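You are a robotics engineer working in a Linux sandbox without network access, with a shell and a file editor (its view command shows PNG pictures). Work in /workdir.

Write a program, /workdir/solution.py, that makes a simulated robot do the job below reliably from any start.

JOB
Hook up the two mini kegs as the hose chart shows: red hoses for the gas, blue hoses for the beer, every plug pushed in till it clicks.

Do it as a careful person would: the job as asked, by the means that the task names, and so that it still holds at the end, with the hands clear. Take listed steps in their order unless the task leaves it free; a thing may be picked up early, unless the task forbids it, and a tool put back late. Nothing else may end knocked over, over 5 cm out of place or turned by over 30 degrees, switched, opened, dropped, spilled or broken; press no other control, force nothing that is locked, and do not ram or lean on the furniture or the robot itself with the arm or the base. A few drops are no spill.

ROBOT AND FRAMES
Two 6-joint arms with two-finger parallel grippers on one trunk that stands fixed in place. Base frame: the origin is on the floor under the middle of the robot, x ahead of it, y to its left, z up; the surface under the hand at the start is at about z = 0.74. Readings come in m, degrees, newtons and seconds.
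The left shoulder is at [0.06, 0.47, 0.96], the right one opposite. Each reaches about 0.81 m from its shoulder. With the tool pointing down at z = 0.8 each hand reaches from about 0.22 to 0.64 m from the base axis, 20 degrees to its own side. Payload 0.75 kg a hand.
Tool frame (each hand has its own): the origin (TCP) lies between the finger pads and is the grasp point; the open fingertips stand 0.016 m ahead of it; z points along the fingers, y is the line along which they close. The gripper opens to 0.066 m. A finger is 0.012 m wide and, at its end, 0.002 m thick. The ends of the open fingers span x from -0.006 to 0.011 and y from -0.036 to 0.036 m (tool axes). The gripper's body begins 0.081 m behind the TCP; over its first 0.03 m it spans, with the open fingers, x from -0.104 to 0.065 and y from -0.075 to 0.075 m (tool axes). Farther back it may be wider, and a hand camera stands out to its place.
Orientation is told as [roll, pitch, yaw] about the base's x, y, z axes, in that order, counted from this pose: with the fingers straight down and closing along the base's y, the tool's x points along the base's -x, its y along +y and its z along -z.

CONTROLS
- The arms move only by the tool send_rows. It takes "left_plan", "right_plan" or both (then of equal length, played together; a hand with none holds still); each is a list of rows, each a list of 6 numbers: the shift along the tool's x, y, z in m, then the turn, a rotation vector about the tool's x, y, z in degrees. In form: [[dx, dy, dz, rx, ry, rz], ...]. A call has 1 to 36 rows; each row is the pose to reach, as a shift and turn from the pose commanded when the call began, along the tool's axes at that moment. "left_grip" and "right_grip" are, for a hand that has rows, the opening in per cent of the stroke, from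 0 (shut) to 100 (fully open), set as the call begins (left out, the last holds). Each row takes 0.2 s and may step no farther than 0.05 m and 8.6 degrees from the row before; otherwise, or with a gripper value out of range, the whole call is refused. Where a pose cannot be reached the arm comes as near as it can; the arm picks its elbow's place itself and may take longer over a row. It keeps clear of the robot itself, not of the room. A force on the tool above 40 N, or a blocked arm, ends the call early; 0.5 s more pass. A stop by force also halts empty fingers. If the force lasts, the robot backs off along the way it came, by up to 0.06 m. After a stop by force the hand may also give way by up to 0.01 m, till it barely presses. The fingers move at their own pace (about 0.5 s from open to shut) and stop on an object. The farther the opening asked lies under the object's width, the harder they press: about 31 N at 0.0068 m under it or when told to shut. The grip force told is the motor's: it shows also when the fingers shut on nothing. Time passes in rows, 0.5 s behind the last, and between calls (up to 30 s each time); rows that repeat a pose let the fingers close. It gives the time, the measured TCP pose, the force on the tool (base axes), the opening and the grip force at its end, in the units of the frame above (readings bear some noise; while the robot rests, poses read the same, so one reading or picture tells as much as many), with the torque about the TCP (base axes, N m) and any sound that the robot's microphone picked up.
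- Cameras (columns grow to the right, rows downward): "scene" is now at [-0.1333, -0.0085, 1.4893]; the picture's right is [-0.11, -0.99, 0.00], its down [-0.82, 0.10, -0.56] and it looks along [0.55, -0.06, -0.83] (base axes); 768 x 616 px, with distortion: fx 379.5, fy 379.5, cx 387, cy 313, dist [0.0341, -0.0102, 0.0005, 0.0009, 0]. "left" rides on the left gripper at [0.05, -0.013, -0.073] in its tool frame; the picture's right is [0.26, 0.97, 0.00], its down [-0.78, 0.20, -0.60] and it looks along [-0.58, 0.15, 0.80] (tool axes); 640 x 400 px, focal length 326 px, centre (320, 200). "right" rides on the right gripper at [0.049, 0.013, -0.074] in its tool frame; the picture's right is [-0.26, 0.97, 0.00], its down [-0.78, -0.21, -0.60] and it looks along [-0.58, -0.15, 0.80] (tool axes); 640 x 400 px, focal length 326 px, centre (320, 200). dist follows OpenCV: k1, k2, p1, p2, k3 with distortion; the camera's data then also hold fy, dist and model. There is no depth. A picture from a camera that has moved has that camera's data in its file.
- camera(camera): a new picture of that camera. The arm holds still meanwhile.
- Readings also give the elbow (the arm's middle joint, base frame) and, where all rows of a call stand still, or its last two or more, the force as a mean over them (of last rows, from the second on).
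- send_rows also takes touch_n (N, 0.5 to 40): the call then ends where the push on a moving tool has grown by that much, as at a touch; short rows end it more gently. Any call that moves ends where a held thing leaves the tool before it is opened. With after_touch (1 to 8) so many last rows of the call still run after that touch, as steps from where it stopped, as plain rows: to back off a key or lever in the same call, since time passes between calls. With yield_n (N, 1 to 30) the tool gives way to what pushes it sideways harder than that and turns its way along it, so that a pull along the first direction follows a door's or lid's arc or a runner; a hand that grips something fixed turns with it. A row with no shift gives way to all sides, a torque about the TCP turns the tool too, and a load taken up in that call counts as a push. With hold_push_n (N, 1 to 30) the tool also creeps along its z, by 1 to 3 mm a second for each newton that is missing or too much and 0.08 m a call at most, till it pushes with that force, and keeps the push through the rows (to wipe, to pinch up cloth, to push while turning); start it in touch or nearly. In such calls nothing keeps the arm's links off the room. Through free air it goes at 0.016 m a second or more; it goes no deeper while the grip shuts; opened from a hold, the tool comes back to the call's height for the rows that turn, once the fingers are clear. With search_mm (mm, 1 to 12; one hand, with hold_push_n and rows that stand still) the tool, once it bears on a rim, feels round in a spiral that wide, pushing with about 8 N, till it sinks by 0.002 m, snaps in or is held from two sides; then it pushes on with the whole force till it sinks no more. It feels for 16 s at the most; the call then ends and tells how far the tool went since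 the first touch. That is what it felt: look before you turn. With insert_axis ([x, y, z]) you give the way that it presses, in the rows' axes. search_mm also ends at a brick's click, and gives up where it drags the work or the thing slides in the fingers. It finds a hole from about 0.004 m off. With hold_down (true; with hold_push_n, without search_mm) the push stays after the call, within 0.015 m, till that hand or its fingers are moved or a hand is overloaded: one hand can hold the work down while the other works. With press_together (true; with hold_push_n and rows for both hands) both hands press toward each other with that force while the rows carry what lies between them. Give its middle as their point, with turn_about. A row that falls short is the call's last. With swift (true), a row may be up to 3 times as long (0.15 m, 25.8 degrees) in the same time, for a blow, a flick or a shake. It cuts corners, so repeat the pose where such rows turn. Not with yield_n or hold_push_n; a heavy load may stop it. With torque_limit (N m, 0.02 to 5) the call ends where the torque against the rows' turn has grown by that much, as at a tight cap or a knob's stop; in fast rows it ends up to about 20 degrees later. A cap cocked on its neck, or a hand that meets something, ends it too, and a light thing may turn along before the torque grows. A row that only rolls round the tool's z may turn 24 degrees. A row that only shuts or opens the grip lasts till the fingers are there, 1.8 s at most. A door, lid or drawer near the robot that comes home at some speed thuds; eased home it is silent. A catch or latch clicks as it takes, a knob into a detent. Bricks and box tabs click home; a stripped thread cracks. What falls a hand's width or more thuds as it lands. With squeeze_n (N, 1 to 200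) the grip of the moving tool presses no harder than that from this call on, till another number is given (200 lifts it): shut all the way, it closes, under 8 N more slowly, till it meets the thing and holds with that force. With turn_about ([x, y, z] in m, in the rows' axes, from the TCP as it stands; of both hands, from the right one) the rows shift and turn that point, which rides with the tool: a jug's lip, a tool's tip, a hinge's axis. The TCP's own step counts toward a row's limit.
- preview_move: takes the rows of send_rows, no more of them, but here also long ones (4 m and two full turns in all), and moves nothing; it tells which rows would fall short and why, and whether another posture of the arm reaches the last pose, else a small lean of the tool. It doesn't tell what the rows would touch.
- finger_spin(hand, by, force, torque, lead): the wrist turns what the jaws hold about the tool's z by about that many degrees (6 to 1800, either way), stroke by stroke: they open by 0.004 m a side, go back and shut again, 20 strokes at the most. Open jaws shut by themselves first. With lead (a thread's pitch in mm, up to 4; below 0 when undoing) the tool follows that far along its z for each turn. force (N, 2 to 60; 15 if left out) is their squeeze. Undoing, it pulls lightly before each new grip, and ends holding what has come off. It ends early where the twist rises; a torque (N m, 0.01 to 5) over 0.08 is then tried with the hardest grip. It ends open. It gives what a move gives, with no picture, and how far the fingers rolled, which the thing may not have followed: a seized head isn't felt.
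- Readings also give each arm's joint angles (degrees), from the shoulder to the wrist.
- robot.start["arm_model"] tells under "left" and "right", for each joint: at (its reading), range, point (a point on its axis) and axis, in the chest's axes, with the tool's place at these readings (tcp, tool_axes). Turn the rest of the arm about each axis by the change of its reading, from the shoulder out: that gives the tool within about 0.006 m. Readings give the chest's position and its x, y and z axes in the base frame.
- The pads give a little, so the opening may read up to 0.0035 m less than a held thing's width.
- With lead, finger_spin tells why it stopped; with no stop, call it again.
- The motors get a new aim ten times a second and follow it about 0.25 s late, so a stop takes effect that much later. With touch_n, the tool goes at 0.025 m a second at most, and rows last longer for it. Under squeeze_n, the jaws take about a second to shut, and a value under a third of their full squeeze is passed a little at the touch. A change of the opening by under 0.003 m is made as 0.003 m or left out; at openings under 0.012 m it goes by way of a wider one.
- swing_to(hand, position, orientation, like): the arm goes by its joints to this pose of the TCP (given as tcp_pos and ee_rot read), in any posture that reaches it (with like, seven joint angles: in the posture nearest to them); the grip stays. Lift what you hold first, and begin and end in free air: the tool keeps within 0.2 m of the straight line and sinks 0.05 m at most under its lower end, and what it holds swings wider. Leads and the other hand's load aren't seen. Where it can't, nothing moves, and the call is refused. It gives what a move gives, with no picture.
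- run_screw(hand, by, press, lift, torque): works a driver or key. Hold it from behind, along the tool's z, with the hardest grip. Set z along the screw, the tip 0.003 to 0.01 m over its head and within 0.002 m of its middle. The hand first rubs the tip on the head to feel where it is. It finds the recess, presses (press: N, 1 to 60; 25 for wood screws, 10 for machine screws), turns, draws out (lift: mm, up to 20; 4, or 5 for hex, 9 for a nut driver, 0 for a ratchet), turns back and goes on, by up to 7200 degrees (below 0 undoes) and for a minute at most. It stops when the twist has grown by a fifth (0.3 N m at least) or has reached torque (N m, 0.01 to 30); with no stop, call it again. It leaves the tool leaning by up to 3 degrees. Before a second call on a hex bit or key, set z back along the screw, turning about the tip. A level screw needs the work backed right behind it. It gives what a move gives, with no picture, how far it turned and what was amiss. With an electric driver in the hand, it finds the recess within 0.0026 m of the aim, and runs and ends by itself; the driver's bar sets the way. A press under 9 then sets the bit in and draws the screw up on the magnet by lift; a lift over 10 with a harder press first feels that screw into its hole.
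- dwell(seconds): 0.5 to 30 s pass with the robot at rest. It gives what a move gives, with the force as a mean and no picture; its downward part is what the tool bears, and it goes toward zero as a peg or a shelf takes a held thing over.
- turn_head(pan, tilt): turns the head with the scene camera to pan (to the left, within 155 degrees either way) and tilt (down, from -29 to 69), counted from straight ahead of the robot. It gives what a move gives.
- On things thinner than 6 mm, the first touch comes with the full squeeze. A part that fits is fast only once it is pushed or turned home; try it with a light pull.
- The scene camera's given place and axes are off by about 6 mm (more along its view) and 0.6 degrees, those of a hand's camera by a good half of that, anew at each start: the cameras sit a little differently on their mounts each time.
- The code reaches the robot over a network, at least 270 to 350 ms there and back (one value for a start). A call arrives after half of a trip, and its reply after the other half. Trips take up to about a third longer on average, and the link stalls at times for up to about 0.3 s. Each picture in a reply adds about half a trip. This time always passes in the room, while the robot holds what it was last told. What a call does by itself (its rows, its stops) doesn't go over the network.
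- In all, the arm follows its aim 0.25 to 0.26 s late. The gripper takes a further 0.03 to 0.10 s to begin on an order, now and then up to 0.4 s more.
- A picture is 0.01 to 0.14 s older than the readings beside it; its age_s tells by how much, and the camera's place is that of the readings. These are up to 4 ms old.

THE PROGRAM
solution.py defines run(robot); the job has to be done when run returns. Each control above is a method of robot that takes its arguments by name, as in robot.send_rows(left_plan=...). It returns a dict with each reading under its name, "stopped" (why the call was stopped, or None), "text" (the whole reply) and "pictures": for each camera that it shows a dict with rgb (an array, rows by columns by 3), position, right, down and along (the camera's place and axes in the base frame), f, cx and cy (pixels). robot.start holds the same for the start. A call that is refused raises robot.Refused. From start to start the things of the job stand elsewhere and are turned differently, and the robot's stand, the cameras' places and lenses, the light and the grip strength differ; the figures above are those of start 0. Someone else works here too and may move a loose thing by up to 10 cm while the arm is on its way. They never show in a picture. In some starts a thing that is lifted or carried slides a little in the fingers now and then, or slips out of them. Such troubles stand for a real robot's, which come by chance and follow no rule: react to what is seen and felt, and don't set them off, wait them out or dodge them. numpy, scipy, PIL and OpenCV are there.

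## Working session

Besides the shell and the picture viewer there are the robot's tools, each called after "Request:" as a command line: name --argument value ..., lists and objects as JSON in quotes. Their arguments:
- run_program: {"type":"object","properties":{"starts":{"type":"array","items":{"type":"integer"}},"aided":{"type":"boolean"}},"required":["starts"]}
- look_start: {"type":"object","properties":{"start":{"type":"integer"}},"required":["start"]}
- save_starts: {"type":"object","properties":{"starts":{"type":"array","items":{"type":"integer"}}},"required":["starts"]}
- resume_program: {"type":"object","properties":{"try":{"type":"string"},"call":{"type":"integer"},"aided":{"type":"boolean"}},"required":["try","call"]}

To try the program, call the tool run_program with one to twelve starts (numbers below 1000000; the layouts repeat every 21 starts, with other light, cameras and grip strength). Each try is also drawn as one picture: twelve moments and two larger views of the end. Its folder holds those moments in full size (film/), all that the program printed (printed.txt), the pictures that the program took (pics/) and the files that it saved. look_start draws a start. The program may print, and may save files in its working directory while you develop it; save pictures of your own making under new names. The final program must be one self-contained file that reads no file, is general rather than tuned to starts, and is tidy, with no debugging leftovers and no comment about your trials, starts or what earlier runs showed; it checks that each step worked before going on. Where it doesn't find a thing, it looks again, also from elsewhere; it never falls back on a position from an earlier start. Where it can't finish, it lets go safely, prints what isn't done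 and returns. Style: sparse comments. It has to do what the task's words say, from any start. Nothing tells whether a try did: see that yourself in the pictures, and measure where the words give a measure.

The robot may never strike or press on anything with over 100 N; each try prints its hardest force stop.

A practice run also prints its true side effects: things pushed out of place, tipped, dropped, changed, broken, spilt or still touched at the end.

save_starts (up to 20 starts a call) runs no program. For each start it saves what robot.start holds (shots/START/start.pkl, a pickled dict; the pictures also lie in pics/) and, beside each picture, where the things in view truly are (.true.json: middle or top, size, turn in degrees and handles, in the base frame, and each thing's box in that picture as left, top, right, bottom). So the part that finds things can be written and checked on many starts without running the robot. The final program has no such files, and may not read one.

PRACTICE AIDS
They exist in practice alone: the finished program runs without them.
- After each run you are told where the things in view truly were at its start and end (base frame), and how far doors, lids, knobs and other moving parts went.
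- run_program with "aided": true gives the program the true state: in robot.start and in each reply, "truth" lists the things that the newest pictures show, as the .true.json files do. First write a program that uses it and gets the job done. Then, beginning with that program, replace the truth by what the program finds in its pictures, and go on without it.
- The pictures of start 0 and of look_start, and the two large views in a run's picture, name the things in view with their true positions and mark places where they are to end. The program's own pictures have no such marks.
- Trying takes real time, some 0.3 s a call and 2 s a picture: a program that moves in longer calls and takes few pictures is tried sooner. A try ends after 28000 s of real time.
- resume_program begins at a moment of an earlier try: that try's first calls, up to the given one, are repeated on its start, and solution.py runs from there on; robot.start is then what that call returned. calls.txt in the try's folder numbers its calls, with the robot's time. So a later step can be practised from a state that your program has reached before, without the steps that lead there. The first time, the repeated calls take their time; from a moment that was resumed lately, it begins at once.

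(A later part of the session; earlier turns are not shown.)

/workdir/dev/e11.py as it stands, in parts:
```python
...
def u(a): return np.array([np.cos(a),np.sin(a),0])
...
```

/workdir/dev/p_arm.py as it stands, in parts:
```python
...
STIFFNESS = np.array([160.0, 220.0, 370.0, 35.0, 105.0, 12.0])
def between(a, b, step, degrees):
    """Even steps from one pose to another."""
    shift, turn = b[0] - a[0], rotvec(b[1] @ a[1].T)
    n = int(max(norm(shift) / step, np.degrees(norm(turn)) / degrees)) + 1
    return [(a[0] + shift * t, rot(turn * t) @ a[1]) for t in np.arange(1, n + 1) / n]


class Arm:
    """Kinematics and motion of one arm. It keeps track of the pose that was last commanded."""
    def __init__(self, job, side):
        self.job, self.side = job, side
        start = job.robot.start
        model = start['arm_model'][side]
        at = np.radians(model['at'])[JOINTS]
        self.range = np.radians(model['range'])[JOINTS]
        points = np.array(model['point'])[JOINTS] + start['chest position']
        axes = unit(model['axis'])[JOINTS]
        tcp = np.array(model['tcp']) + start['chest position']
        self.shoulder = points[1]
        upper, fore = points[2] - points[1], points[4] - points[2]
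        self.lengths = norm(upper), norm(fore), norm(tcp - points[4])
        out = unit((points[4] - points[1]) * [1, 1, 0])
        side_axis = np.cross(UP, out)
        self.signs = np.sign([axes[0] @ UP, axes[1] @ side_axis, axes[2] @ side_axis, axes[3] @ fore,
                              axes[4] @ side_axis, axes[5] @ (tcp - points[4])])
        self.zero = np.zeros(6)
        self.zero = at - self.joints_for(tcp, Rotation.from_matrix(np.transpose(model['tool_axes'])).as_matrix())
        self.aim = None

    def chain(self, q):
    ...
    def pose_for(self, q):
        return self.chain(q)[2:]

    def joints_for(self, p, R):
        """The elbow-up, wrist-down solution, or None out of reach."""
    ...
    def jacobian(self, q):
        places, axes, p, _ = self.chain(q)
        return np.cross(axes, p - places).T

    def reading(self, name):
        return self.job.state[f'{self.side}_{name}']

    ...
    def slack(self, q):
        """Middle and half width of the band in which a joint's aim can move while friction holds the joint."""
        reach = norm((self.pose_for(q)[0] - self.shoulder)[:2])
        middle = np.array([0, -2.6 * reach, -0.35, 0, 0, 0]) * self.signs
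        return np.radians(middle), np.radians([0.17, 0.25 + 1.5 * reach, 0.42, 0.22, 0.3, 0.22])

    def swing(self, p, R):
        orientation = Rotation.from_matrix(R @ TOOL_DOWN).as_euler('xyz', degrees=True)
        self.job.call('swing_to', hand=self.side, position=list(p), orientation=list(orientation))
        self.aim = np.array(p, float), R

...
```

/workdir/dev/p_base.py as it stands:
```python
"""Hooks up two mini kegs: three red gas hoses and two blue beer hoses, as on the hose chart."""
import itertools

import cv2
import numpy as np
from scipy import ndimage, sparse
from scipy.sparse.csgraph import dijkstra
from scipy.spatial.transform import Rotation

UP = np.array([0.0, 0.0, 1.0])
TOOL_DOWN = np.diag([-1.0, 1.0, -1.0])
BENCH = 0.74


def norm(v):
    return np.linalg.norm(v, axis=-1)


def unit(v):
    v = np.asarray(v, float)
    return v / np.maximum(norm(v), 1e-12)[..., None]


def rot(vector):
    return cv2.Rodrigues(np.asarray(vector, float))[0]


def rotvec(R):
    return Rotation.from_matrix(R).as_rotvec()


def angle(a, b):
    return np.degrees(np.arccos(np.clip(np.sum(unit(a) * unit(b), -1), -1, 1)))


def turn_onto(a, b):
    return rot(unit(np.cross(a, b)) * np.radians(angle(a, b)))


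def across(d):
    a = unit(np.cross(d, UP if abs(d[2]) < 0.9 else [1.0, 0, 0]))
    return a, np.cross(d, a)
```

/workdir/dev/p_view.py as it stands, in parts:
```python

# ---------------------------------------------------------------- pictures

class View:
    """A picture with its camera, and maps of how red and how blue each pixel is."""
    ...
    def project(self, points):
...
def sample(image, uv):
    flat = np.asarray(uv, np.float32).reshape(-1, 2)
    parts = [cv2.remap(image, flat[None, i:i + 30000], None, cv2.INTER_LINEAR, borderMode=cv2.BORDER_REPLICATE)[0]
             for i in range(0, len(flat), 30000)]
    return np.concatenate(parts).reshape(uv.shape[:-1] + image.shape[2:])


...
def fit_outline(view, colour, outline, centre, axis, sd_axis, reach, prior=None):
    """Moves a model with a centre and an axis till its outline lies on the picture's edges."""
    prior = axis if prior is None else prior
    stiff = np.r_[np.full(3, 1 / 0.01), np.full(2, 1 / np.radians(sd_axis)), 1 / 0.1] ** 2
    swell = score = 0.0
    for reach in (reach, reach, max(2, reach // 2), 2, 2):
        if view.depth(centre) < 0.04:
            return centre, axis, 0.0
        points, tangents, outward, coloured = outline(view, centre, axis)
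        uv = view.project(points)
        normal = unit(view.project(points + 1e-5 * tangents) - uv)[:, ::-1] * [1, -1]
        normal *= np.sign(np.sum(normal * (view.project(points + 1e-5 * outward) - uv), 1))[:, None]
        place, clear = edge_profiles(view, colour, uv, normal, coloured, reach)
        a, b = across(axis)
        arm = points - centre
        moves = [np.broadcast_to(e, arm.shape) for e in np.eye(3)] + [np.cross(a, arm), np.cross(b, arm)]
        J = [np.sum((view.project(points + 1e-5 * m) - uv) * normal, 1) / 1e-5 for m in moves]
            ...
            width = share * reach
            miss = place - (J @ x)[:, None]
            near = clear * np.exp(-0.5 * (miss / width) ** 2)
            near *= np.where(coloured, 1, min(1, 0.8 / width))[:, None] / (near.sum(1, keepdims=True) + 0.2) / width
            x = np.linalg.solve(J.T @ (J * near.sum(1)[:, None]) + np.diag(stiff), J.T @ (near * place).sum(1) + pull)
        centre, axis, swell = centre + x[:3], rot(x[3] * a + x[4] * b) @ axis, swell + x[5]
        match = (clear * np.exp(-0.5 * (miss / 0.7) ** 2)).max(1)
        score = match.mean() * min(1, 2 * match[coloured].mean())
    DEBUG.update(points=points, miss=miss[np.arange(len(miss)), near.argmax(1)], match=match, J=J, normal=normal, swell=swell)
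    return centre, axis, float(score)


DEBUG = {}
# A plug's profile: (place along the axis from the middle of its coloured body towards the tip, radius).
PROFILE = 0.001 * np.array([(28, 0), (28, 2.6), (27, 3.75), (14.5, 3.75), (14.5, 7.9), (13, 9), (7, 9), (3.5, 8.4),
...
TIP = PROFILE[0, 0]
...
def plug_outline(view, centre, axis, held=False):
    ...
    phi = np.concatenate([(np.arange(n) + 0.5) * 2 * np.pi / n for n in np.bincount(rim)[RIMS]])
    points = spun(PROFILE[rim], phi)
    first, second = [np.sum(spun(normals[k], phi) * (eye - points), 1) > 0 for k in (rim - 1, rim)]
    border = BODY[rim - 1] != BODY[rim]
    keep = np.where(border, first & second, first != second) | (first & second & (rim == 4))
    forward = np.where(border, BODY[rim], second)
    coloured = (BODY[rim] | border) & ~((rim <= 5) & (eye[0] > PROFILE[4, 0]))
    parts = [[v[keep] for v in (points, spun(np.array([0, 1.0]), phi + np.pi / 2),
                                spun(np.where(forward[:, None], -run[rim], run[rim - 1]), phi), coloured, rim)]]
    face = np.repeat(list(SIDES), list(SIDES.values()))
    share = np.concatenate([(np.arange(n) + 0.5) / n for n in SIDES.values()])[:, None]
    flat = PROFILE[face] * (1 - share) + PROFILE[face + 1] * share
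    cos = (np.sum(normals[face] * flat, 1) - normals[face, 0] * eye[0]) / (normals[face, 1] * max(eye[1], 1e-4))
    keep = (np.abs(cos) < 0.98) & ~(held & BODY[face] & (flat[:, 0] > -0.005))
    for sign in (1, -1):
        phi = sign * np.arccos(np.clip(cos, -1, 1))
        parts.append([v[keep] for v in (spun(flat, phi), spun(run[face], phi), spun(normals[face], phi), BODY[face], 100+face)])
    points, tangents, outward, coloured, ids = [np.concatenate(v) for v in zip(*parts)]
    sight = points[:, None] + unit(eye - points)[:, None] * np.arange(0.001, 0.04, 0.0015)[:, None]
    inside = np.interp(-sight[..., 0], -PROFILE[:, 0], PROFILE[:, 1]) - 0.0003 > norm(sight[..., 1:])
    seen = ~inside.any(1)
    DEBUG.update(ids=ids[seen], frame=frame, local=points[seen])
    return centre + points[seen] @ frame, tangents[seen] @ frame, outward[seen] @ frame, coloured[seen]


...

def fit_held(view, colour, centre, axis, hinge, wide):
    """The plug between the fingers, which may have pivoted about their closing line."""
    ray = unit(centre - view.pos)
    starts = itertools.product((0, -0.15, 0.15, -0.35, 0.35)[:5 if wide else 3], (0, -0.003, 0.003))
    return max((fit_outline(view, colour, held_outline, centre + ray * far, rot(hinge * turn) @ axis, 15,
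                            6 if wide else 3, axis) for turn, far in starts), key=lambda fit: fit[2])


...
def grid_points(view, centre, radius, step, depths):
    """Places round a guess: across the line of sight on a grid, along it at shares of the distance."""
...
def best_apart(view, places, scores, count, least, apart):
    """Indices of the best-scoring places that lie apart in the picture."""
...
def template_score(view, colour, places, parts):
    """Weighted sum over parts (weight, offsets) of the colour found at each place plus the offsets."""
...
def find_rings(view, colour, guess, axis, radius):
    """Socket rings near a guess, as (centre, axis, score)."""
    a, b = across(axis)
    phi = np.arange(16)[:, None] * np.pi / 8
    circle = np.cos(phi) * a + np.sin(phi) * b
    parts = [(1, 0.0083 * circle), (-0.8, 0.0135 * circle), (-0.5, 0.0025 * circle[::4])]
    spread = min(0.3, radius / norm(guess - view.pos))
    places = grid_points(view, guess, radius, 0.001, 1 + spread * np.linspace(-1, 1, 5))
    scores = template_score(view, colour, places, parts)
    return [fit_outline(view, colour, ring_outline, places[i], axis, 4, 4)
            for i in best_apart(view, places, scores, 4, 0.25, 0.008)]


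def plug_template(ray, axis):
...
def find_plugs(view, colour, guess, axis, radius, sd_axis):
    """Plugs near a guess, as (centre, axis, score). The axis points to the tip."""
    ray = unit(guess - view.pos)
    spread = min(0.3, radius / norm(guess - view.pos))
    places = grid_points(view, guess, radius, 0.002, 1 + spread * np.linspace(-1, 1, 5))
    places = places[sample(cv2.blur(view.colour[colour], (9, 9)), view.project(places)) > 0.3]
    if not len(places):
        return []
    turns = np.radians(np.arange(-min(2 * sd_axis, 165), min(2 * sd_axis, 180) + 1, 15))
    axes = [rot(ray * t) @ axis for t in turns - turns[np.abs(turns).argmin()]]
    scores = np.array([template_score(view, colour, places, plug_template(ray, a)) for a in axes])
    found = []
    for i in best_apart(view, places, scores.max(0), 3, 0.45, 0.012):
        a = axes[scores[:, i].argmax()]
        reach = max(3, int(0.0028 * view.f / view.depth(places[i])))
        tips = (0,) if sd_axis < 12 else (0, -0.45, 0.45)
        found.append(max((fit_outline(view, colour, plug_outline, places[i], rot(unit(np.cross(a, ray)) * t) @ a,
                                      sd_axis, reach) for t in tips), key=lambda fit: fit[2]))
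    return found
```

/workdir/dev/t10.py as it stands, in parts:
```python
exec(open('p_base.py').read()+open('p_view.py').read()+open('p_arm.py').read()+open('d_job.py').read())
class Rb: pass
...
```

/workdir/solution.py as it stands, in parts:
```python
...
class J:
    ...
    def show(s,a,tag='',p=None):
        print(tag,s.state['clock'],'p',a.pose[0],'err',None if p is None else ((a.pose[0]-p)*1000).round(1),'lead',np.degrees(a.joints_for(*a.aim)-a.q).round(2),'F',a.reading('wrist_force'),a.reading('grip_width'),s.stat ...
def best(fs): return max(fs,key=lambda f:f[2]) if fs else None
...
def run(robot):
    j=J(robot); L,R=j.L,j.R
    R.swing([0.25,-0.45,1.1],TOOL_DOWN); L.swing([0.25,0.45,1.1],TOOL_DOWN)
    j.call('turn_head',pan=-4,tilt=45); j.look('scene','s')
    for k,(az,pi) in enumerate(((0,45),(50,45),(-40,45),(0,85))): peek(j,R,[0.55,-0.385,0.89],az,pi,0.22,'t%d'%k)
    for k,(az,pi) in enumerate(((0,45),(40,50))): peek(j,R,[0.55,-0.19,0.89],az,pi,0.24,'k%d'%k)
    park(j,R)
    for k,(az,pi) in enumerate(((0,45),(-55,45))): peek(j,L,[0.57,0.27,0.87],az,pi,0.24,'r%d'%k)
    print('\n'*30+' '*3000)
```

View /workdir/v/m.png

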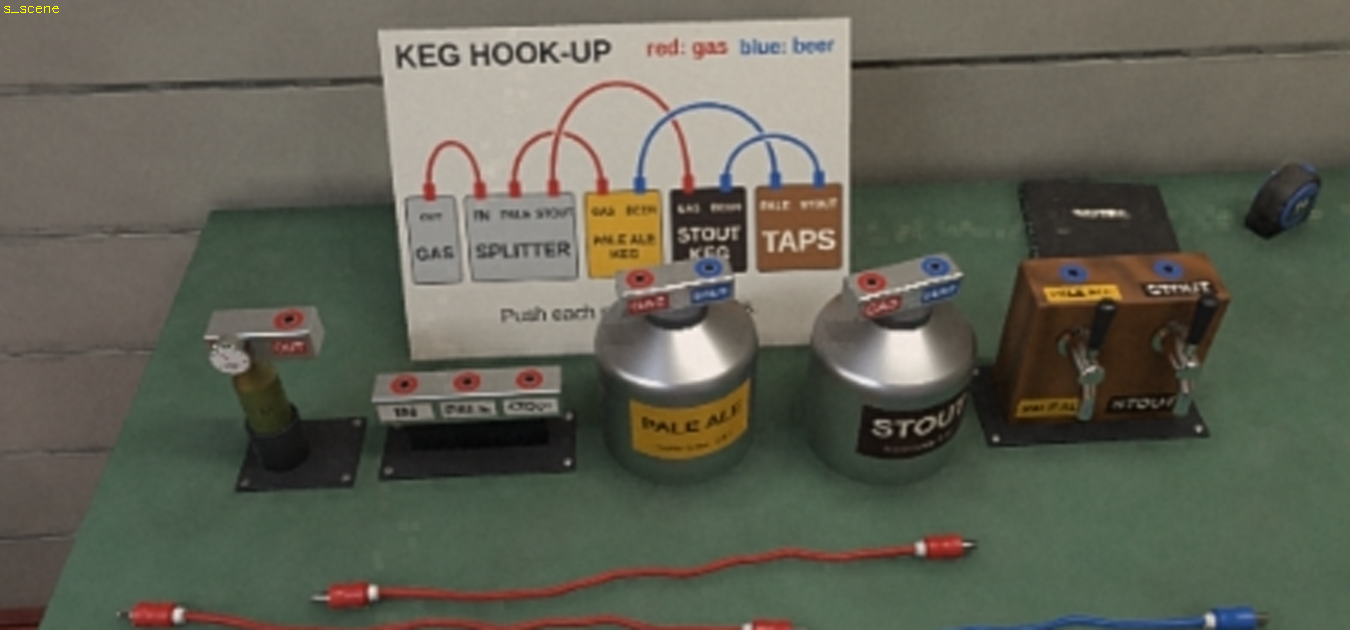

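```bash
cd /workdir/dev; cat > p_scene.py <<'E'


# ---------------------------------------------------------------- the bench, from the head

def circle(radius, count):
    phi = np.arange(count) * 2 * np.pi / count
    return radius * np.column_stack([np.cos(phi), np.sin(phi), 0 * phi])


def level_grid(xs, ys, z, step):
    x, y = np.meshgrid(np.arange(*xs, step), np.arange(*ys, step), indexing='ij')
    return np.stack([x, y, np.full(x.shape, z)], -1)


def patch_score(view, colour, places, parts):
    return sum(weight * sample(view.colour[colour], view.project(places[..., None, :] + offsets)).mean(-1)
               for weight, offsets in parts)


def ring_score(view, colour, places):
    round_about = np.vstack([circle(0.018, 8)[[0, 1, 2, 6, 7]], circle(0.026, 4)[:1]])
    return patch_score(view, colour, places, [(1, circle(0.0068, 8)), (-1, round_about)])


def find_kegs(view, xs, ys):
    """Both kegs' (gas, beer) sockets and scores, the pale ale keg first."""
    grid = level_grid(xs, ys, KEG_TOP, 0.003)
    label = [(1, np.array([[0, y, z] for y in (-0.012, 0, 0.012) for z in (-0.006, -0.016)]))]
    maps = {}
    for colour in ('red', 'blue'):
        maps[colour] = ring_score(view, colour, grid), patch_score(view, colour, grid, label)
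    yaws = np.radians(np.arange(-60, 61, 5))
    scores = np.zeros((len(yaws),) + grid.shape[:2])
    for score, yaw in zip(scores, yaws):
        for colour, side in (('red', 1), ('blue', -1)):
            for image, place in zip(maps[colour], ([0, side * KEG_SPAN, 0], [-0.016, side * 0.024, 0])):
                shift = -(rot(UP * yaw) @ place)[:2] / 0.003
                score += np.sqrt(np.clip(ndimage.shift(image, shift, order=1), 0, 1) + 0.02) / 4
    scores -= 0.06 * yaws[:, None, None] ** 2
    kegs = []
    for _ in range(2):
        k, i, j = np.unravel_index(scores.argmax(), scores.shape)
        half = rot(UP * yaws[k]) @ [0, KEG_SPAN, 0]
        kegs.append((grid[i, j] + half, grid[i, j] - half, scores[k, i, j]))
        scores[:, np.abs(grid[..., 1] - grid[i, j, 1]) < 0.1] = -1

    def yellow(keg):
        wall = (keg[0] + keg[1]) / 2 + circle(0.06, 48)[16:33, None] - np.arange(0.09, 0.15, 0.01)[:, None] * UP
        r, g, b = sample(view.smooth, view.project(wall.reshape(-1, 3))).T
        return np.mean((r > g) & (g > 1.8 * b + 10))

    return sorted(kegs, key=yellow, reverse=True)


def find_sockets(view):
    """The ten sockets by name, and the weakest score among the four pieces of equipment and the splitter."""
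    def best_row(colour, grid, offsets):
        scores = np.mean([ring_score(view, colour, grid + offset) for offset in offsets], 0)
        return grid.reshape(-1, 3)[scores.argmax()], scores.max()

    def near(place, radius):
        return level_grid(*[(v - radius, v + radius) for v in place[:2]], place[2], 0.002)

    row = np.array([[0, 0, 0], [0, -0.052, 0], [0, -0.104, 0]])
    regulator, taps = np.array([0, 0.074, 0.077]), np.array([[0.03, -0.562, 0.073], [0.03, -0.642, 0.073]])
    grid = level_grid((0.38, 0.72), (-0.05, 0.6), SPLITTER_TOP, 0.003)
    scores = sum(ndimage.maximum_filter(ring_score(view, colour, grid + offset), size)
                 for colour, offsets, size in (('red', row, 1), ('red', [regulator], 5), ('blue', taps, 7))
                 for offset in offsets)
    inlet, a = best_row('red', near(grid.reshape(-1, 3)[scores.argmax()], 0.01), row)
    outlet, b = best_row('red', near(inlet + regulator, 0.012), row[:1])
    tap, c = best_row('blue', near(inlet + taps[0], 0.025), taps - taps[0])
    pale, stout = find_kegs(view, (inlet[0] - 0.13, inlet[0] + 0.1), (tap[1] + 0.04, inlet[1] - 0.13))
    places = [outlet, *(inlet + row), *pale[:2], *stout[:2], *(tap + taps - taps[0])]
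    return dict(zip(SOCKETS, places)), (a, b, c, pale[2], stout[2])


def find_bench_plugs(view, colour, back):
    """Plugs on the bench in front of x = back, as (centre, axis, score). The axis is taken to be level."""
    grid = level_grid((0.12, back), (-0.75, 0.75), BENCH + 0.01, 0.002)
    thick = cv2.GaussianBlur(sample(view.colour[colour], view.project(grid)), (0, 0), 2.6)
    thick -= cv2.medianBlur((255 * thick).astype(np.uint8), 31) / 255
    white = np.clip((view.smooth.min(-1) / (cv2.blur(view.smooth.max(-1), (9, 9)) + 5) - 0.7) / 0.3, 0, 1)
    found = []
    for peak in grid[(thick == ndimage.maximum_filter(thick, 7)) & (thick > 0.45)]:
        places = peak + level_grid((-0.004, 0.005), (-0.006, 0.007), 0, 0.002).reshape(-1, 3)
        ray = unit(peak - view.pos)
        fits = []
        for level, dip in itertools.product(circle(1, 36), (0, 0.6)):
            axis = level * np.cos(dip) - UP * np.sin(dip)
            collar = sample(white, view.project(places - 0.0185 * axis))
            scores = template_score(view, colour, places, plug_template(ray, axis)) + 0.3 * collar - 0.1 * dip
            fits.append((places[scores.argmax()], axis, scores.max()))
        found.append(max(fits, key=lambda fit: fit[2]))
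    found.sort(key=lambda fit: -fit[2])
    return [fit for i, fit in enumerate(found)
            if fit[2] > 0.3 and all(norm(fit[0] - other[0]) > 0.014 for other in found[:i])]
E
python3 - <<'E'
s=open('p_base.py').read()
if 'KEG_TOP' not in s:
    s=s.replace("BENCH = 0.74\n","""BENCH, SPLITTER_TOP, KEG_TOP = 0.74, 0.822, 0.923
KEG_SPAN = 0.028
SOCKETS = ('regulator OUT', 'splitter IN', 'splitter PALE', 'splitter STOUT', 'pale keg GAS', 'pale keg BEER',
           'stout keg GAS', 'stout keg BEER', 'tap PALE', 'tap STOUT')
""")
open('p_base.py','w').write(s)
E
cat > lib.py <<'E'
import os,json,glob,pickle,time,sys
_d=os.path.dirname(os.path.abspath('lib.py'))
exec(''.join(open('/workdir/dev/'+f).read() for f in ('p_base.py','p_view.py','p_scene.py')))
np.set_printoptions(precision=4, suppress=True, linewidth=180)
def pic(f):
    f=f[:-4] if f.endswith('.png') else f
    if os.path.exists(f+'.pkl'): return View(list(pickle.load(open(f+'.pkl','rb'))['pictures'].values())[0])
    d=json.load(open(f+'.json')); d['rgb']=cv2.imread(f+'.png')[:,:,::-1]; return View(d)
def crop(v,pts,box,sc,lines=(),txt=()):
    im=cv2.resize(np.ascontiguousarray(v.rgb[box[1]:box[3],box[0]:box[2],::-1]).astype(np.uint8),None,fx=sc,fy=sc,interpolation=cv2.INTER_CUBIC)
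    P=lambda p: tuple(np.round((v.project(p)-box[:2]+0.5)*sc-0.5).astype(int).tolist())
    for p in pts: cv2.circle(im,P(p),2,(0,255,255),-1)
    for a,b in lines: cv2.line(im,P(a),P(b),(0,255,0),1)
    for p,t in txt: cv2.putText(im,t,P(p),0,0.4,(255,255,255),1)
    return im
def tile(ims,cols,out='/workdir/v/m.png'):
    H=max(i.shape[0] for i in ims);W=max(i.shape[1] for i in ims)
    ims=[np.pad(i,((0,H-i.shape[0]),(0,W-i.shape[1]),(0,0))) for i in ims]
    while len(ims)%cols: ims.append(ims[0]*0)
    cv2.imwrite(out,np.vstack([np.hstack(ims[i:i+cols]) for i in range(0,len(ims),cols)]))
E
cat > t12.py <<'E'
exec(open('lib.py').read())
ims=[]
for f in ('022_start0/s_scene','009_start8/s_scene','009_start12/s_scene','014_start0/sd_scene'):
    v=pic('../runs/'+f); t=time.time(); S,sc=find_sockets(v); t1=time.time()
    P=[p for c in ('red','blue') for p in find_bench_plugs(v,c,S['splitter IN'][0]-0.02)]
    print(f,np.round(sc,2),round(t1-t,1),round(time.time()-t1,1)); print(np.array(list(S.values()))[:,:2].T.round(3)); print([round(p[2],2) for p in P])
    c=v.project(np.array([0.47,S['pale keg BEER'][1],0.8])).astype(int)
    ims.append(crop(v,list(S.values()),[c[0]-230,c[1]-110,c[0]+230,c[1]+130],1.8,[(p[0],p[0]+0.05*p[1]) for p in P],[(p[0],'%.2f'%p[2]) for p in P]))
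tile(ims,2)
E
python3 t12.py; cat ../runs/022_start0/pics/0*3_scene.json | head -c 600; ls ../shots/0/pics
```

```text
022_start0/s_scene [0.65 0.69 0.39 0.69 0.65] 0.2 1.2
[[ 0.559  0.559  0.559  0.559  0.562  0.572  0.545  0.559  0.578  0.578]
 [ 0.279  0.205  0.153  0.101  0.002 -0.054 -0.179 -0.233 -0.354 -0.434]]
[np.float32(1.46), np.float32(1.43), np.float32(1.42), np.float32(1.32), np.float32(1.29), np.float32(1.27), np.float32(0.77), np.float32(0.44), np.float32(0.41), np.float32(0.33), np.float32(1.46), np.float32(1.46), np.float32(1.46), np.float32(1.42), np.float32(0.8), np.float32(0.77), np.float32(0.76), np.float32(0.53), np.float32(0.43), np.float32(0.43), np.float32(0.42), np.float32(0.41), np.float32(0.41), np.float32(0.39), np.float32(0.39), np.float32(0.38), np.float32(0.38), np.float32(0.37), np.float32(0.36)]
009_start8/s_scene [0.61 0.69 0.32 0.69 0.67] 0.2 0.8
[[ 0.561  0.557  0.557  0.557  0.544  0.544  0.57   0.56   0.568  0.568]
 [ 0.325  0.251  0.199  0.147  0.038 -0.018 -0.124 -0.18  -0.3   -0.38 ]]
[np.float32(1.17), np.float32(1.08), np.float32(1.05), np.float32(1.03), np.float32(1.02), np.float32(0.98), np.float32(0.48), np.float32(0.48), np.float32(0.47), np.float32(0.39), np.float32(1.28), np.float32(1.26), np.float32(1.23), np.float32(1.14), np.float32(0.58), np.float32(0.54), np.float32(0.48), np.float32(0.39), np.float32(0.34), np.float32(0.32), np.float32(0.3)]
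009_start12/s_scene [0.69 0.73 0.34 0.64 0.67] 0.2 0.8
[[ 0.516  0.518  0.518  0.518  0.551  0.561  0.523  0.523  0.545  0.545]
 [ 0.239  0.165  0.113  0.061 -0.043 -0.099 -0.211 -0.267 -0.39  -0.47 ]]
[np.float32(1.2), np.float32(1.18), np.float32(1.15), np.float32(1.09), np.float32(1.04), np.float32(0.93), np.float32(0.42), np.float32(0.39), np.float32(0.39), np.float32(1.33), np.float32(1.32), np.float32(1.27), np.float32(1.26), np.float32(0.71), np.float32(0.64), np.float32(0.38), np.float32(0.36), np.float32(0.34)]
014_start0/sd_scene [0.64 0.79 0.5  0.72 0.67] 0.1 0.6
[[ 0.562  0.562  0.562  0.562  0.562  0.572  0.548  0.562  0.579  0.579]
 [ 0.279  0.205  0.153  0.101  0.002 -0.054 -0.179 -0.233 -0.354 -0.434]]
[np.float32(1.44), np.float32(1.36), np.float32(1.29), np.float32(1.26), np.float32(0.44), np.float32(0.42), np.float32(0.39), np.float32(0.38), np.float32(0.37), np.float32(0.36), np.float32(1.29), np.float32(1.2), np.float32(0.51), np.float32(0.41), np.float32(0.41)]
000_left.json
000_left.png
000_left.true.json
000_right.json
000_right.png
000_right.true.json
000_scene.json
000_scene.png
000_scene.true.jsoncat: '../runs/022_start0/pics/0*3_scene.json': No such file or directory
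```

View /workdir/v/m.png

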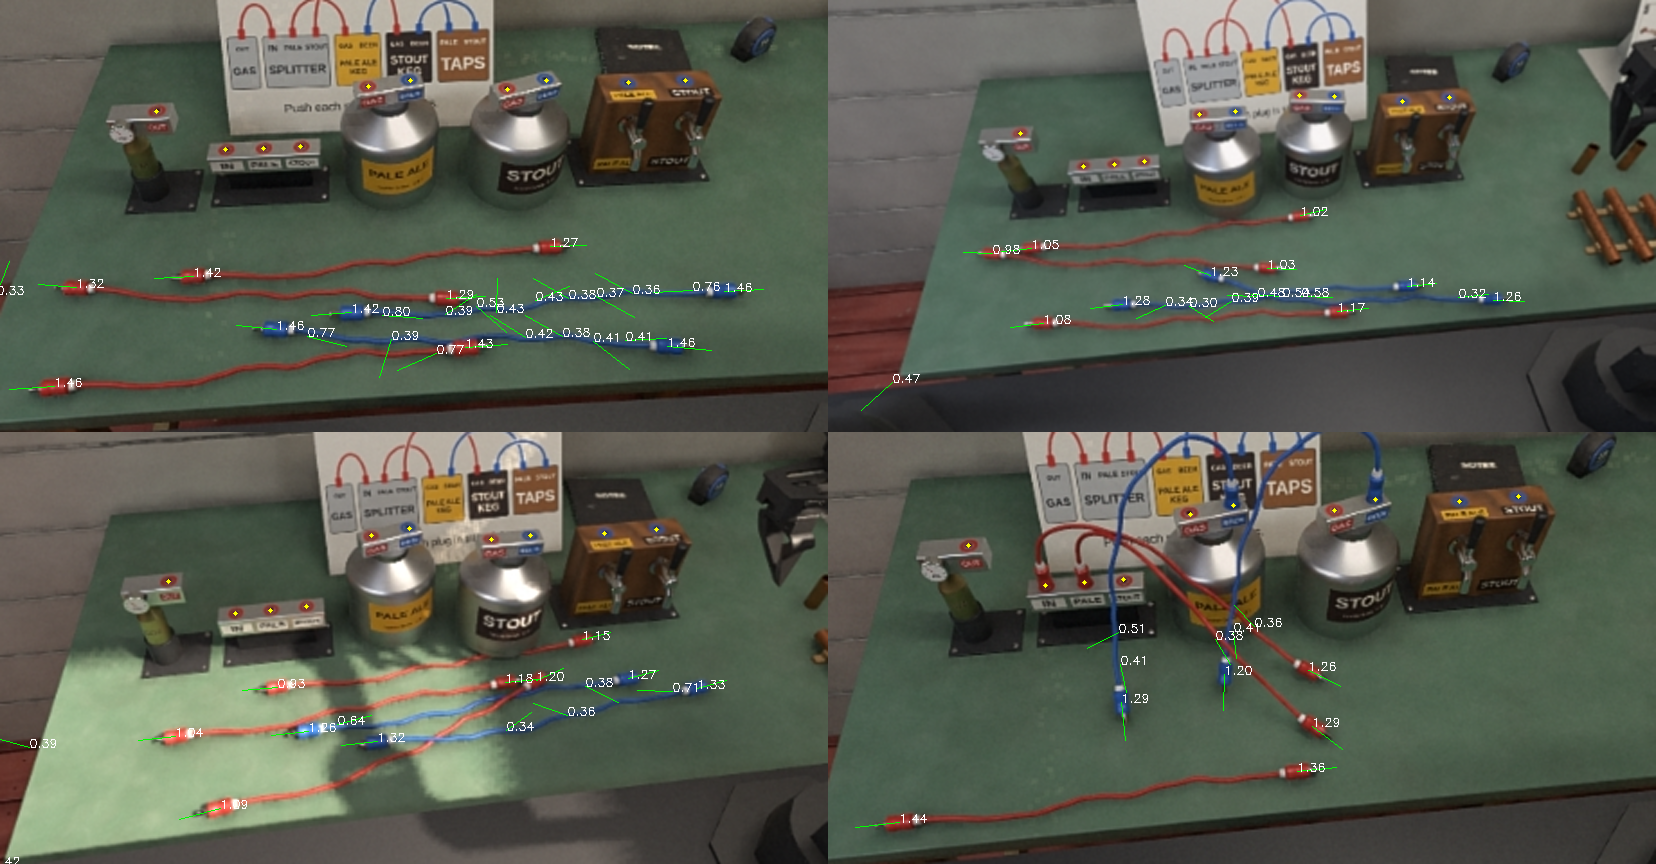

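```bash
cd /workdir/dev; python3 - <<'E'
s=open('p_scene.py').read()
s=s.replace("""    return [fit for i, fit in enumerate(found)
            if fit[2] > 0.3 and all(norm(fit[0] - other[0]) > 0.014 for other in found[:i])]""",
"""    ends = np.array([[centre, centre - 0.0185 * axis] for centre, axis, _ in found])
    return [fit for i, fit in enumerate(found) if fit[2] > 0.55 and (norm(ends[:i] - ends[i]) > [0.014, 0.009]).all()]""")
s=s.replace("[[0.03, -0.562, 0.073], [0.03, -0.642, 0.073]]","[[0.027, -0.56, 0.07], [0.027, -0.64, 0.07]]")
open('p_scene.py','w').write(s)
E
cat > t13.py <<'E'
exec(open('lib.py').read())
ims=[]
for n in sorted(int(x) for x in os.listdir('../shots')):
    f=f'../shots/{n}/pics/000_scene'; v=pic(f); T=json.load(open(f+'.true.json'))['things']; out=[]; false=[]; E=[]; allP=[]
    for col in ('red','blue'):
        P=find_bench_plugs(v,col,0.55); used=set(); allP+=P
        for i,t in enumerate(T):
            if t['name']!=col+' plug': continue
            h=[u for u in T[:i] if 'hose' in u['name']][-1]; a=np.radians(t['yaw']+90); d=np.array([np.cos(a),np.sin(a),0]); d*=np.sign(d@(np.array(t['centre'])-h['centre']))
            c=np.array(t['centre'])-0.006*d; k=min(range(len(P)),key=lambda k:norm(P[k][0]-c))
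            if norm(P[k][0]-c)<0.026: used.add(k); E.append(P[k][0]-c); an=angle(P[k][1]*[1,1,0],d); out.append('%.1f'%P[k][2]+('/%d'%an if an>12 else '')+('d' if P[k][1][2]<-0.1 else ''))
            else: out.append('MISS')
        false+=[round(float(p[2]),2) for k,p in enumerate(P) if k not in used]
    print(n,' '.join(out),'false',false,(np.mean(E,0)*1000).round()[:2],round(v.f))
E
python3 t13.py
```

```text
0 1.4 1.3 1.3 1.3 1.4 1.4 1.5 1.4 1.4 1.4 false [0.58] [-11.  -2.] 380
1 1.1 1.2/91 1.3 1.1 1.3 1.2/93 1.1 1.3 1.1/94 1.3 false [] [-8. 11.] 324
2 1.3 1.1 1.3/31 1.2/29 1.4 1.4 1.3 1.4 1.4 1.4 false [0.57] [  1. -14.] 369
3 1.4 1.2 1.3 1.3 1.4 1.4 1.3 1.4 1.3 1.4 false [0.62] [4. 8.] 358
4 1.2/34 1.0/21 1.2 0.9/87 1.3 1.3 1.3/90 1.3 1.4 1.4 false [] [-0. -7.] 331
5 1.2 1.3 1.2 1.2 1.3 1.3 1.4/89 1.4 1.2 1.4 false [] [-9. 16.] 398
6 1.3 1.0/93 1.2 1.3 1.4 1.4 1.3 1.3 1.2 1.3 false [] [-0. -5.] 312
7 1.3 1.3 1.1 1.3 1.4 1.4 1.5 1.4 1.2 1.4 false [] [-3.  1.] 377
8 1.0 1.0 1.0 1.1 1.1 1.1 1.3 1.2 1.2/92 1.3 false [] [-13.  -1.] 290
9 1.1 1.2 1.0 1.3/89 1.1/13 1.2/31 1.4 1.3 1.2 1.3 false [0.57] [-10.   3.] 321
10 1.3 1.4 1.3 1.3 1.4 1.4 1.4/19 1.4/13 1.4/32 1.4/89 false [0.6, 0.59, 0.57] [-11.  -0.] 388
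11 1.2 1.2/89 1.2 1.2 1.2 1.3/92 1.3 1.4 1.3 1.4 false [] [ 1. -4.] 333
12 1.1 1.2 1.1 1.2/23 1.1 1.2/82 1.3 1.3/14 1.4/89 1.3 false [0.66] [-0.  5.] 345
13 1.4 1.3/70 1.4 1.4 1.4 1.4 1.2/90 1.4 1.4 1.5 false [0.65, 0.56, 0.55, 0.55] [-9. -7.] 388
14 1.1 1.2/16 1.2 1.2 1.3/92 1.2/89 1.3 1.3 1.4 1.4 false [] [-9. -2.] 295
15 1.3 1.4 1.1/94 1.4 1.3 1.4/89 1.4 1.1 1.1 1.4 false [0.64, 0.78] [-2. -9.] 391
16 1.4 1.3 1.4 1.4 1.4 1.4 1.3 1.3/89 1.3/82 1.4 false [0.66, 0.58, 0.58] [-5.  6.] 363
17 1.3 1.4 1.3 1.3 1.4 1.4 1.2/85 1.4 1.3 1.4 false [0.66] [-8. -5.] 361
18 1.1 1.1 1.2 1.0 1.2 1.1 1.3 1.3 1.3 1.3 false [] [-1. -0.] 298
19 1.2 1.2 1.3 1.3/12 1.2 1.3 1.1 1.3 1.3 1.3 false [0.56, 0.58, 0.55] [-9.  6.] 321
```

```bash
cd /workdir/dev; cp p_arm.py old_arm.py; cp p_view.py old_view.py; python3 - <<'E'
s=open('p_arm.py').read()
i=s.index("    def swing(self")
s=s[:i]+'''    def strain(self, p, R):
        """How awkward a pose is: 0 well within reach, infinite out of it."""
        q = self.joints_for(p, R)
        if q is None:
            return np.inf
        spare = np.degrees(np.r_[np.minimum(q - self.range[:, 0], self.range[:, 1] - q), (q - self.zero)[[2, 4]]])
        least, ample = np.array([[2, 1.5, 2, 2, 2, 2, 16, 9], [10, 5, 5, 10, 10, 12, 50, 30]])
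        return np.inf if (spare < least).any() else 3 * np.sum(np.clip((ample - spare) / (ample - least), 0, 1) ** 2)

    def swing(self, p, R):
        orientation = Rotation.from_matrix(R @ TOOL_DOWN).as_euler('xyz', degrees=True)
        reply = self.job.call('swing_to', hand=self.side, position=list(p), orientation=list(orientation))
        self.aim, self.aim_known = (np.array(p, float), R), not reply['stopped']

    def send(self, aims, grip=None):
        aims = [pose for a, b in zip([self.aim] + aims, aims) for pose in between(a, b, 0.048, 8.3)]
        for i in range(0, len(aims), 36):
            p0, R0 = self.aim
            order = {f'{self.side}_plan': [[*R0.T @ (p - p0), *np.degrees(rotvec(R0.T @ R))] for p, R in aims[i:i + 36]]}
            if grip is not None:
                order[f'{self.side}_grip'] = grip
            reply = self.job.call('send_rows', **order)
            self.aim = aims[i:i + 36][-1]
            if reply['stopped']:
                self.aim, self.aim_known = self.pose_for(self.q + self.slack(self.q)[0]), False
                raise Trouble(f'the {self.side} arm was stopped: {reply["stopped"]}')

    def grip(self, opening):
        self.send([self.aim] * 3, opening)

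    def solve(self, p, R):
        q = self.joints_for(p, R)
        if q is None:
            raise Trouble(f"a place is out of the {self.side} arm's reach")
        return q

    def trace(self, poses, grip=None):
        """Moves through the poses, leading each joint's aim past the friction that holds the joint back."""
        q, aims = self.q, []
        lead = self.solve(*self.aim) - q
        for pose in poses:
            goal = self.solve(*pose)
            middle, half = self.slack(goal)
            share = np.clip(np.abs(goal - q) / np.radians(0.06), 0, 1)
            lead = lead + share * (middle + half * np.sign(goal - q) - lead)
            aims.append(self.pose_for(goal + lead))
            q = goal
        self.send(aims + aims[-1:] * 2, grip)

    def nudge(self, p, R, step=0.02, grip=None):
        self.trace(between(self.pose, (p, R), step, 4), grip)

    def sweep(self, p, R):
        """The poses on a straight line of the joints from here to there."""
        a, b = self.q, self.solve(p, R)
        n = int(max(norm(p - self.pose[0]) / 0.025, np.degrees(np.abs(b - a).max()) / 5)) + 1
        return [self.pose_for(a + (b - a) * t) for t in np.arange(1, n + 1) / n]

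    def press(self, down, force, sideways, turns):
        """Pushes along a direction while a small sideways force circles round, so that nothing stays wedged."""
        q, (p, R) = self.q, self.pose
        middle, half = self.slack(q)
        sink = self.solve(p + 0.002 * down, R) - q
        base = q + sink + middle + 0.5 * half * np.clip(sink / np.radians(0.1), -1, 1)
        phi = np.arange(8 * turns + 1) * np.pi / 4
        size = sideways * np.clip(np.minimum(1.5 * phi / phi[-1], phi[::-1]), 0, 1)
        a, b = across(down)
        forces = force * down + size[:, None] * (np.cos(phi)[:, None] * a + np.sin(phi)[:, None] * b)
        self.send([self.pose_for(base + lead) for lead in forces @ self.jacobian(q) / STIFFNESS])

    def relax(self):
        rest = self.pose_for(self.q + self.slack(self.q)[0])
        self.send(between(self.aim, rest, 0.01, 4) + [rest] * 2)
'''
s=s.replace("        self.aim = None\n","        self.aim, self.aim_known = self.pose, False\n        self.left = 1 if side == 'left' else -1\n")
open('p_arm.py','w').write(s)
s=open('p_view.py').read()
s=s.replace("    DEBUG.update(points=points, miss=miss[np.arange(len(miss)), near.argmax(1)], match=match, J=J, normal=normal, swell=swell)\n","").replace("DEBUG = {}\n","")
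s=s.replace("    DEBUG.update(ids=ids[seen], frame=frame, local=points[seen])\n","").replace(", coloured, rim)]]",", coloured)]]").replace("BODY[face], 100+face)","BODY[face])").replace("coloured, ids = ","coloured = ")
s=s.replace("return centre, axis, 0.0","return Part(centre, axis, 0.0)").replace("return centre, axis, float(score)","return Part(centre, axis, float(score))").replace("key=lambda fit: fit[2]","key=lambda fit: fit.score")
s=s.replace("""    starts = itertools.product((0, -0.15, 0.15, -0.35, 0.35)[:5 if wide else 3], (0, -0.003, 0.003))
    return max((fit_outline(view, colour, held_outline, centre + ray * far, rot(hinge * turn) @ axis, 15,
                            6 if wide else 3, axis) for turn, far in starts), key=lambda fit: fit.score)
""","""    starts = [(centre + ray * far, rot(hinge * turn) @ axis) for turn in (0, -0.15, 0.15) for far in (0, -0.003, 0.003)]
    fits = [fit_outline(view, colour, held_outline, *start, 15, 5, axis) for start in starts]
    if max(fit.score for fit in fits) < 0.7:
        for turn, slide, far in itertools.product((0, -0.3, 0.3, -0.6, 0.6), (0, -0.005, 0.005, -0.01, 0.01), (-0.003, 0.003)):
            turned = rot(hinge * turn) @ axis
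            fits.append(fit_outline(view, colour, held_outline, centre + slide * turned + ray * far, turned, 15, 7))
    return max(fits, key=lambda fit: fit.score)
""").replace("def fit_held(view, colour, centre, axis, hinge, wide):","def fit_held(view, colour, centre, axis, hinge):")
s=s.replace("places = grid_points(view, guess, radius, 0.001, 1 + spread","places = grid_points(view, guess, radius, 0.001 + radius / 100, 1 + spread").replace("best_apart(view, places, scores, 4, 0.25, 0.008)","best_apart(view, places, scores, 7, 0.2, 0.008)")
s=s.replace("tips = (0,) if sd_axis < 12 else (0, -0.45, 0.45)","tips = (0, -0.4, 0.4, -0.8, 0.8)[:1 + 2 * (sd_axis > 12) + 2 * (sd_axis > 24)]")
open('p_view.py','w').write(s)
s=open('p_base.py').read()
s=s.replace("import itertools\n","import itertools\nfrom collections import namedtuple\n")
s=s.replace("\n\ndef norm(v)",'''HOSES = (('blue', 'tap STOUT', 'stout keg BEER'), ('blue', 'tap PALE', 'pale keg BEER'),
         ('red', 'splitter PALE', 'pale keg GAS'), ('red', 'splitter STOUT', 'stout keg GAS'),
         ('red', 'regulator OUT', 'splitter IN'))
HOSE_LENGTH = 0.43

# A plug (its axis points to the tip) or a socket's ring (its axis points up), and how well it fits the picture.
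Part = namedtuple('Part', 'centre axis score', defaults=[1.0])


class Trouble(Exception):
    """A step did not work."""


def norm(v)''',1)
s=s.replace("def across(d):",'''def level(azimuth):
    return np.array([np.cos(azimuth), np.sin(azimuth), 0.0])


def bearing(v):
    return np.arctan2(v[1], v[0])


def wrapped(radians):
    return (radians + np.pi) % (2 * np.pi) - np.pi


def across(d):''')
open('p_base.py','w').write(s)
s=open('p_scene.py').read()
s=s.replace("for level, dip in","for heading, dip in").replace("axis = level * np.cos(dip)","axis = heading * np.cos(dip)").replace("fits.append((places[scores.argmax()], axis, scores.max()))","fits.append(Part(places[scores.argmax()], axis, float(scores.max())))").replace("fit[2]","fit.score")
s=s.replace('"""Plugs on the bench in front of x = back, as (centre, axis, score). The axis is taken to be level."""','"""Plugs on the bench in front of x = back, best first."""')
s+='''

def gaps_from(view, colour, start, goals):
    """For each goal, how far the best way to it from the start has to leave the hoses of this colour."""
    uv = view.project(np.vstack([start, goals])).round().astype(int)
    uv = np.clip(uv, 0, np.array(view.rgb.shape[1::-1]) - 1)
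    low, high = np.maximum(uv.min(0) - 90, 0), uv.max(0) + 90
    cost = 1.03 - np.clip(2.5 * view.colour[colour][low[1]:high[1], low[0]:high[0]], 0, 1)
    node = np.arange(cost.size).reshape(cost.shape)
    pairs = [(node[:-1], node[1:]), (node[:, :-1], node[:, 1:]), (node[:-1, :-1], node[1:, 1:]), (node[1:, :-1], node[:-1, 1:])]
    a, b = [np.concatenate([pair[k].ravel() for pair in pairs]) for k in (0, 1)]
    graph = sparse.csr_matrix(((cost.flat[a] + cost.flat[b]) / 2, (a, b)), (cost.size, cost.size))
    nodes = node[uv[:, 1] - low[1], uv[:, 0] - low[0]]
    return dijkstra(graph, directed=False, indices=nodes[0])[nodes[1:]] * view.depth(start) / view.f
'''
open('p_scene.py','w').write(s)
E
cat > p_room.py <<'E'


# ---------------------------------------------------------------- planning

# The hand as boxes in tool axes (x from, x to, y from, y to, z from, z to): fingers, rail, camera, mount, wrist.
HAND = 0.001 * np.array([(-8, 14, -16, 16, -12, 12), (-13, 22, -22, 22, -35, -12), (-20, 30, -40, 40, -81, -35),
                         (-30, 30, -75, 75, -111, -81), (30, 66, -27, 1, -105, -62), (-104, -30, -21, 21, -135, -85),
                         (-45, 45, -45, 45, -245, -111)]).reshape(-1, 3, 2)
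HAND_CORNERS = np.array([corner for box in HAND[2:] for corner in itertools.product(*box)])
FINGER_ENDS = np.array([[x, y, 0.016] for x in (0, 0.011) for y in (-0.017, 0.017)])
GRASP_POINT = np.array([0.002, 0, 0.007])


def beads(radius, *points):
    """Balls (x, y, z, radius) along a line of points."""
    rows = [np.linspace(a, b, int(norm(b - a) / radius) + 2) for a, b in zip(points, points[1:])]
    return np.pad(np.vstack(rows), ((0, 0), (0, 1)), constant_values=radius)


def hose_beads(a, b):
    """Balls along the likely course of a hose between two plugs."""
    t = np.linspace(0, 1, 30)[:, None]
    start, end = a.centre - 0.02 * a.axis, b.centre - 0.02 * b.axis
    curves = [(1 - t) ** 2 * (1 + 2 * t) * start + t ** 2 * (3 - 2 * t) * end
              - 3 * h * t * (1 - t) * ((1 - t) * a.axis + t * b.axis) for h in np.arange(0.04, 0.3, 0.02)]
    curve = min(curves, key=lambda c: abs(norm(np.diff(c, axis=0)).sum() - HOSE_LENGTH))
    return np.pad(curve, ((0, 0), (0, 1)), constant_values=0.004)


def seated(socket):
    return Part(socket + 0.0145 * UP, -UP)


def equipment_beads(sockets, filled):
    outlet, inlet, _, last, *kegs, pale, stout = [sockets[name] for name in SOCKETS]
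    rows = [beads(0.018, outlet + [0, -0.005, -0.018], outlet + [0, 0.05, -0.018], outlet + [-0.02, 0.05, -0.018]),
            beads(0.02, outlet + [0, 0.04, -0.03], outlet + [0, 0.04, -0.15])]
    rows += [beads(0.019, inlet + [0, 0.012, -z], last + [0, -0.012, -z]) for z in (0.018, 0.055)]
    for gas, beer in (kegs[:2], kegs[2:]):
        middle = (gas + beer) / 2
        rows += [beads(0.017, gas - 0.015 * UP, beer - 0.015 * UP), beads(0.066, middle - 0.078 * UP, middle - 0.18 * UP)]
    rows += [beads(0.02, pale + [x, 0.02, -z], stout + [x, -0.02, -z])
             for x, z in ((0, 0.019), (-0.022, 0.019), (-0.022, 0.06), (-0.022, 0.11))]
    for tap in (pale, stout):
        rows += [beads(0.009, tap + [-0.0725, 0, 0.03], tap + [-0.0725, 0, -0.03]),
                 beads(0.013, tap + [-0.045, 0, -0.045], tap + [-0.075, 0, -0.045], tap + [-0.09, 0, -0.08])]
    rows += [beads(0.01, sockets[name] + 0.008 * UP, sockets[name] + 0.03 * UP) for name in filled]
    return np.vstack(rows)


class Room:
    """What one arm has to keep clear of: the equipment, and if it can the hoses."""

    def __init__(self, arm, hard, hoses, shift):
        self.arm = arm
        self.hard, self.hoses = hard + [*shift, 0], [hose + [*shift, 0] for hose in hoses]
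        self.boxes = HAND.copy()
        self.boxes[:, 1] = np.sort(HAND[:, 1] * arm.left)

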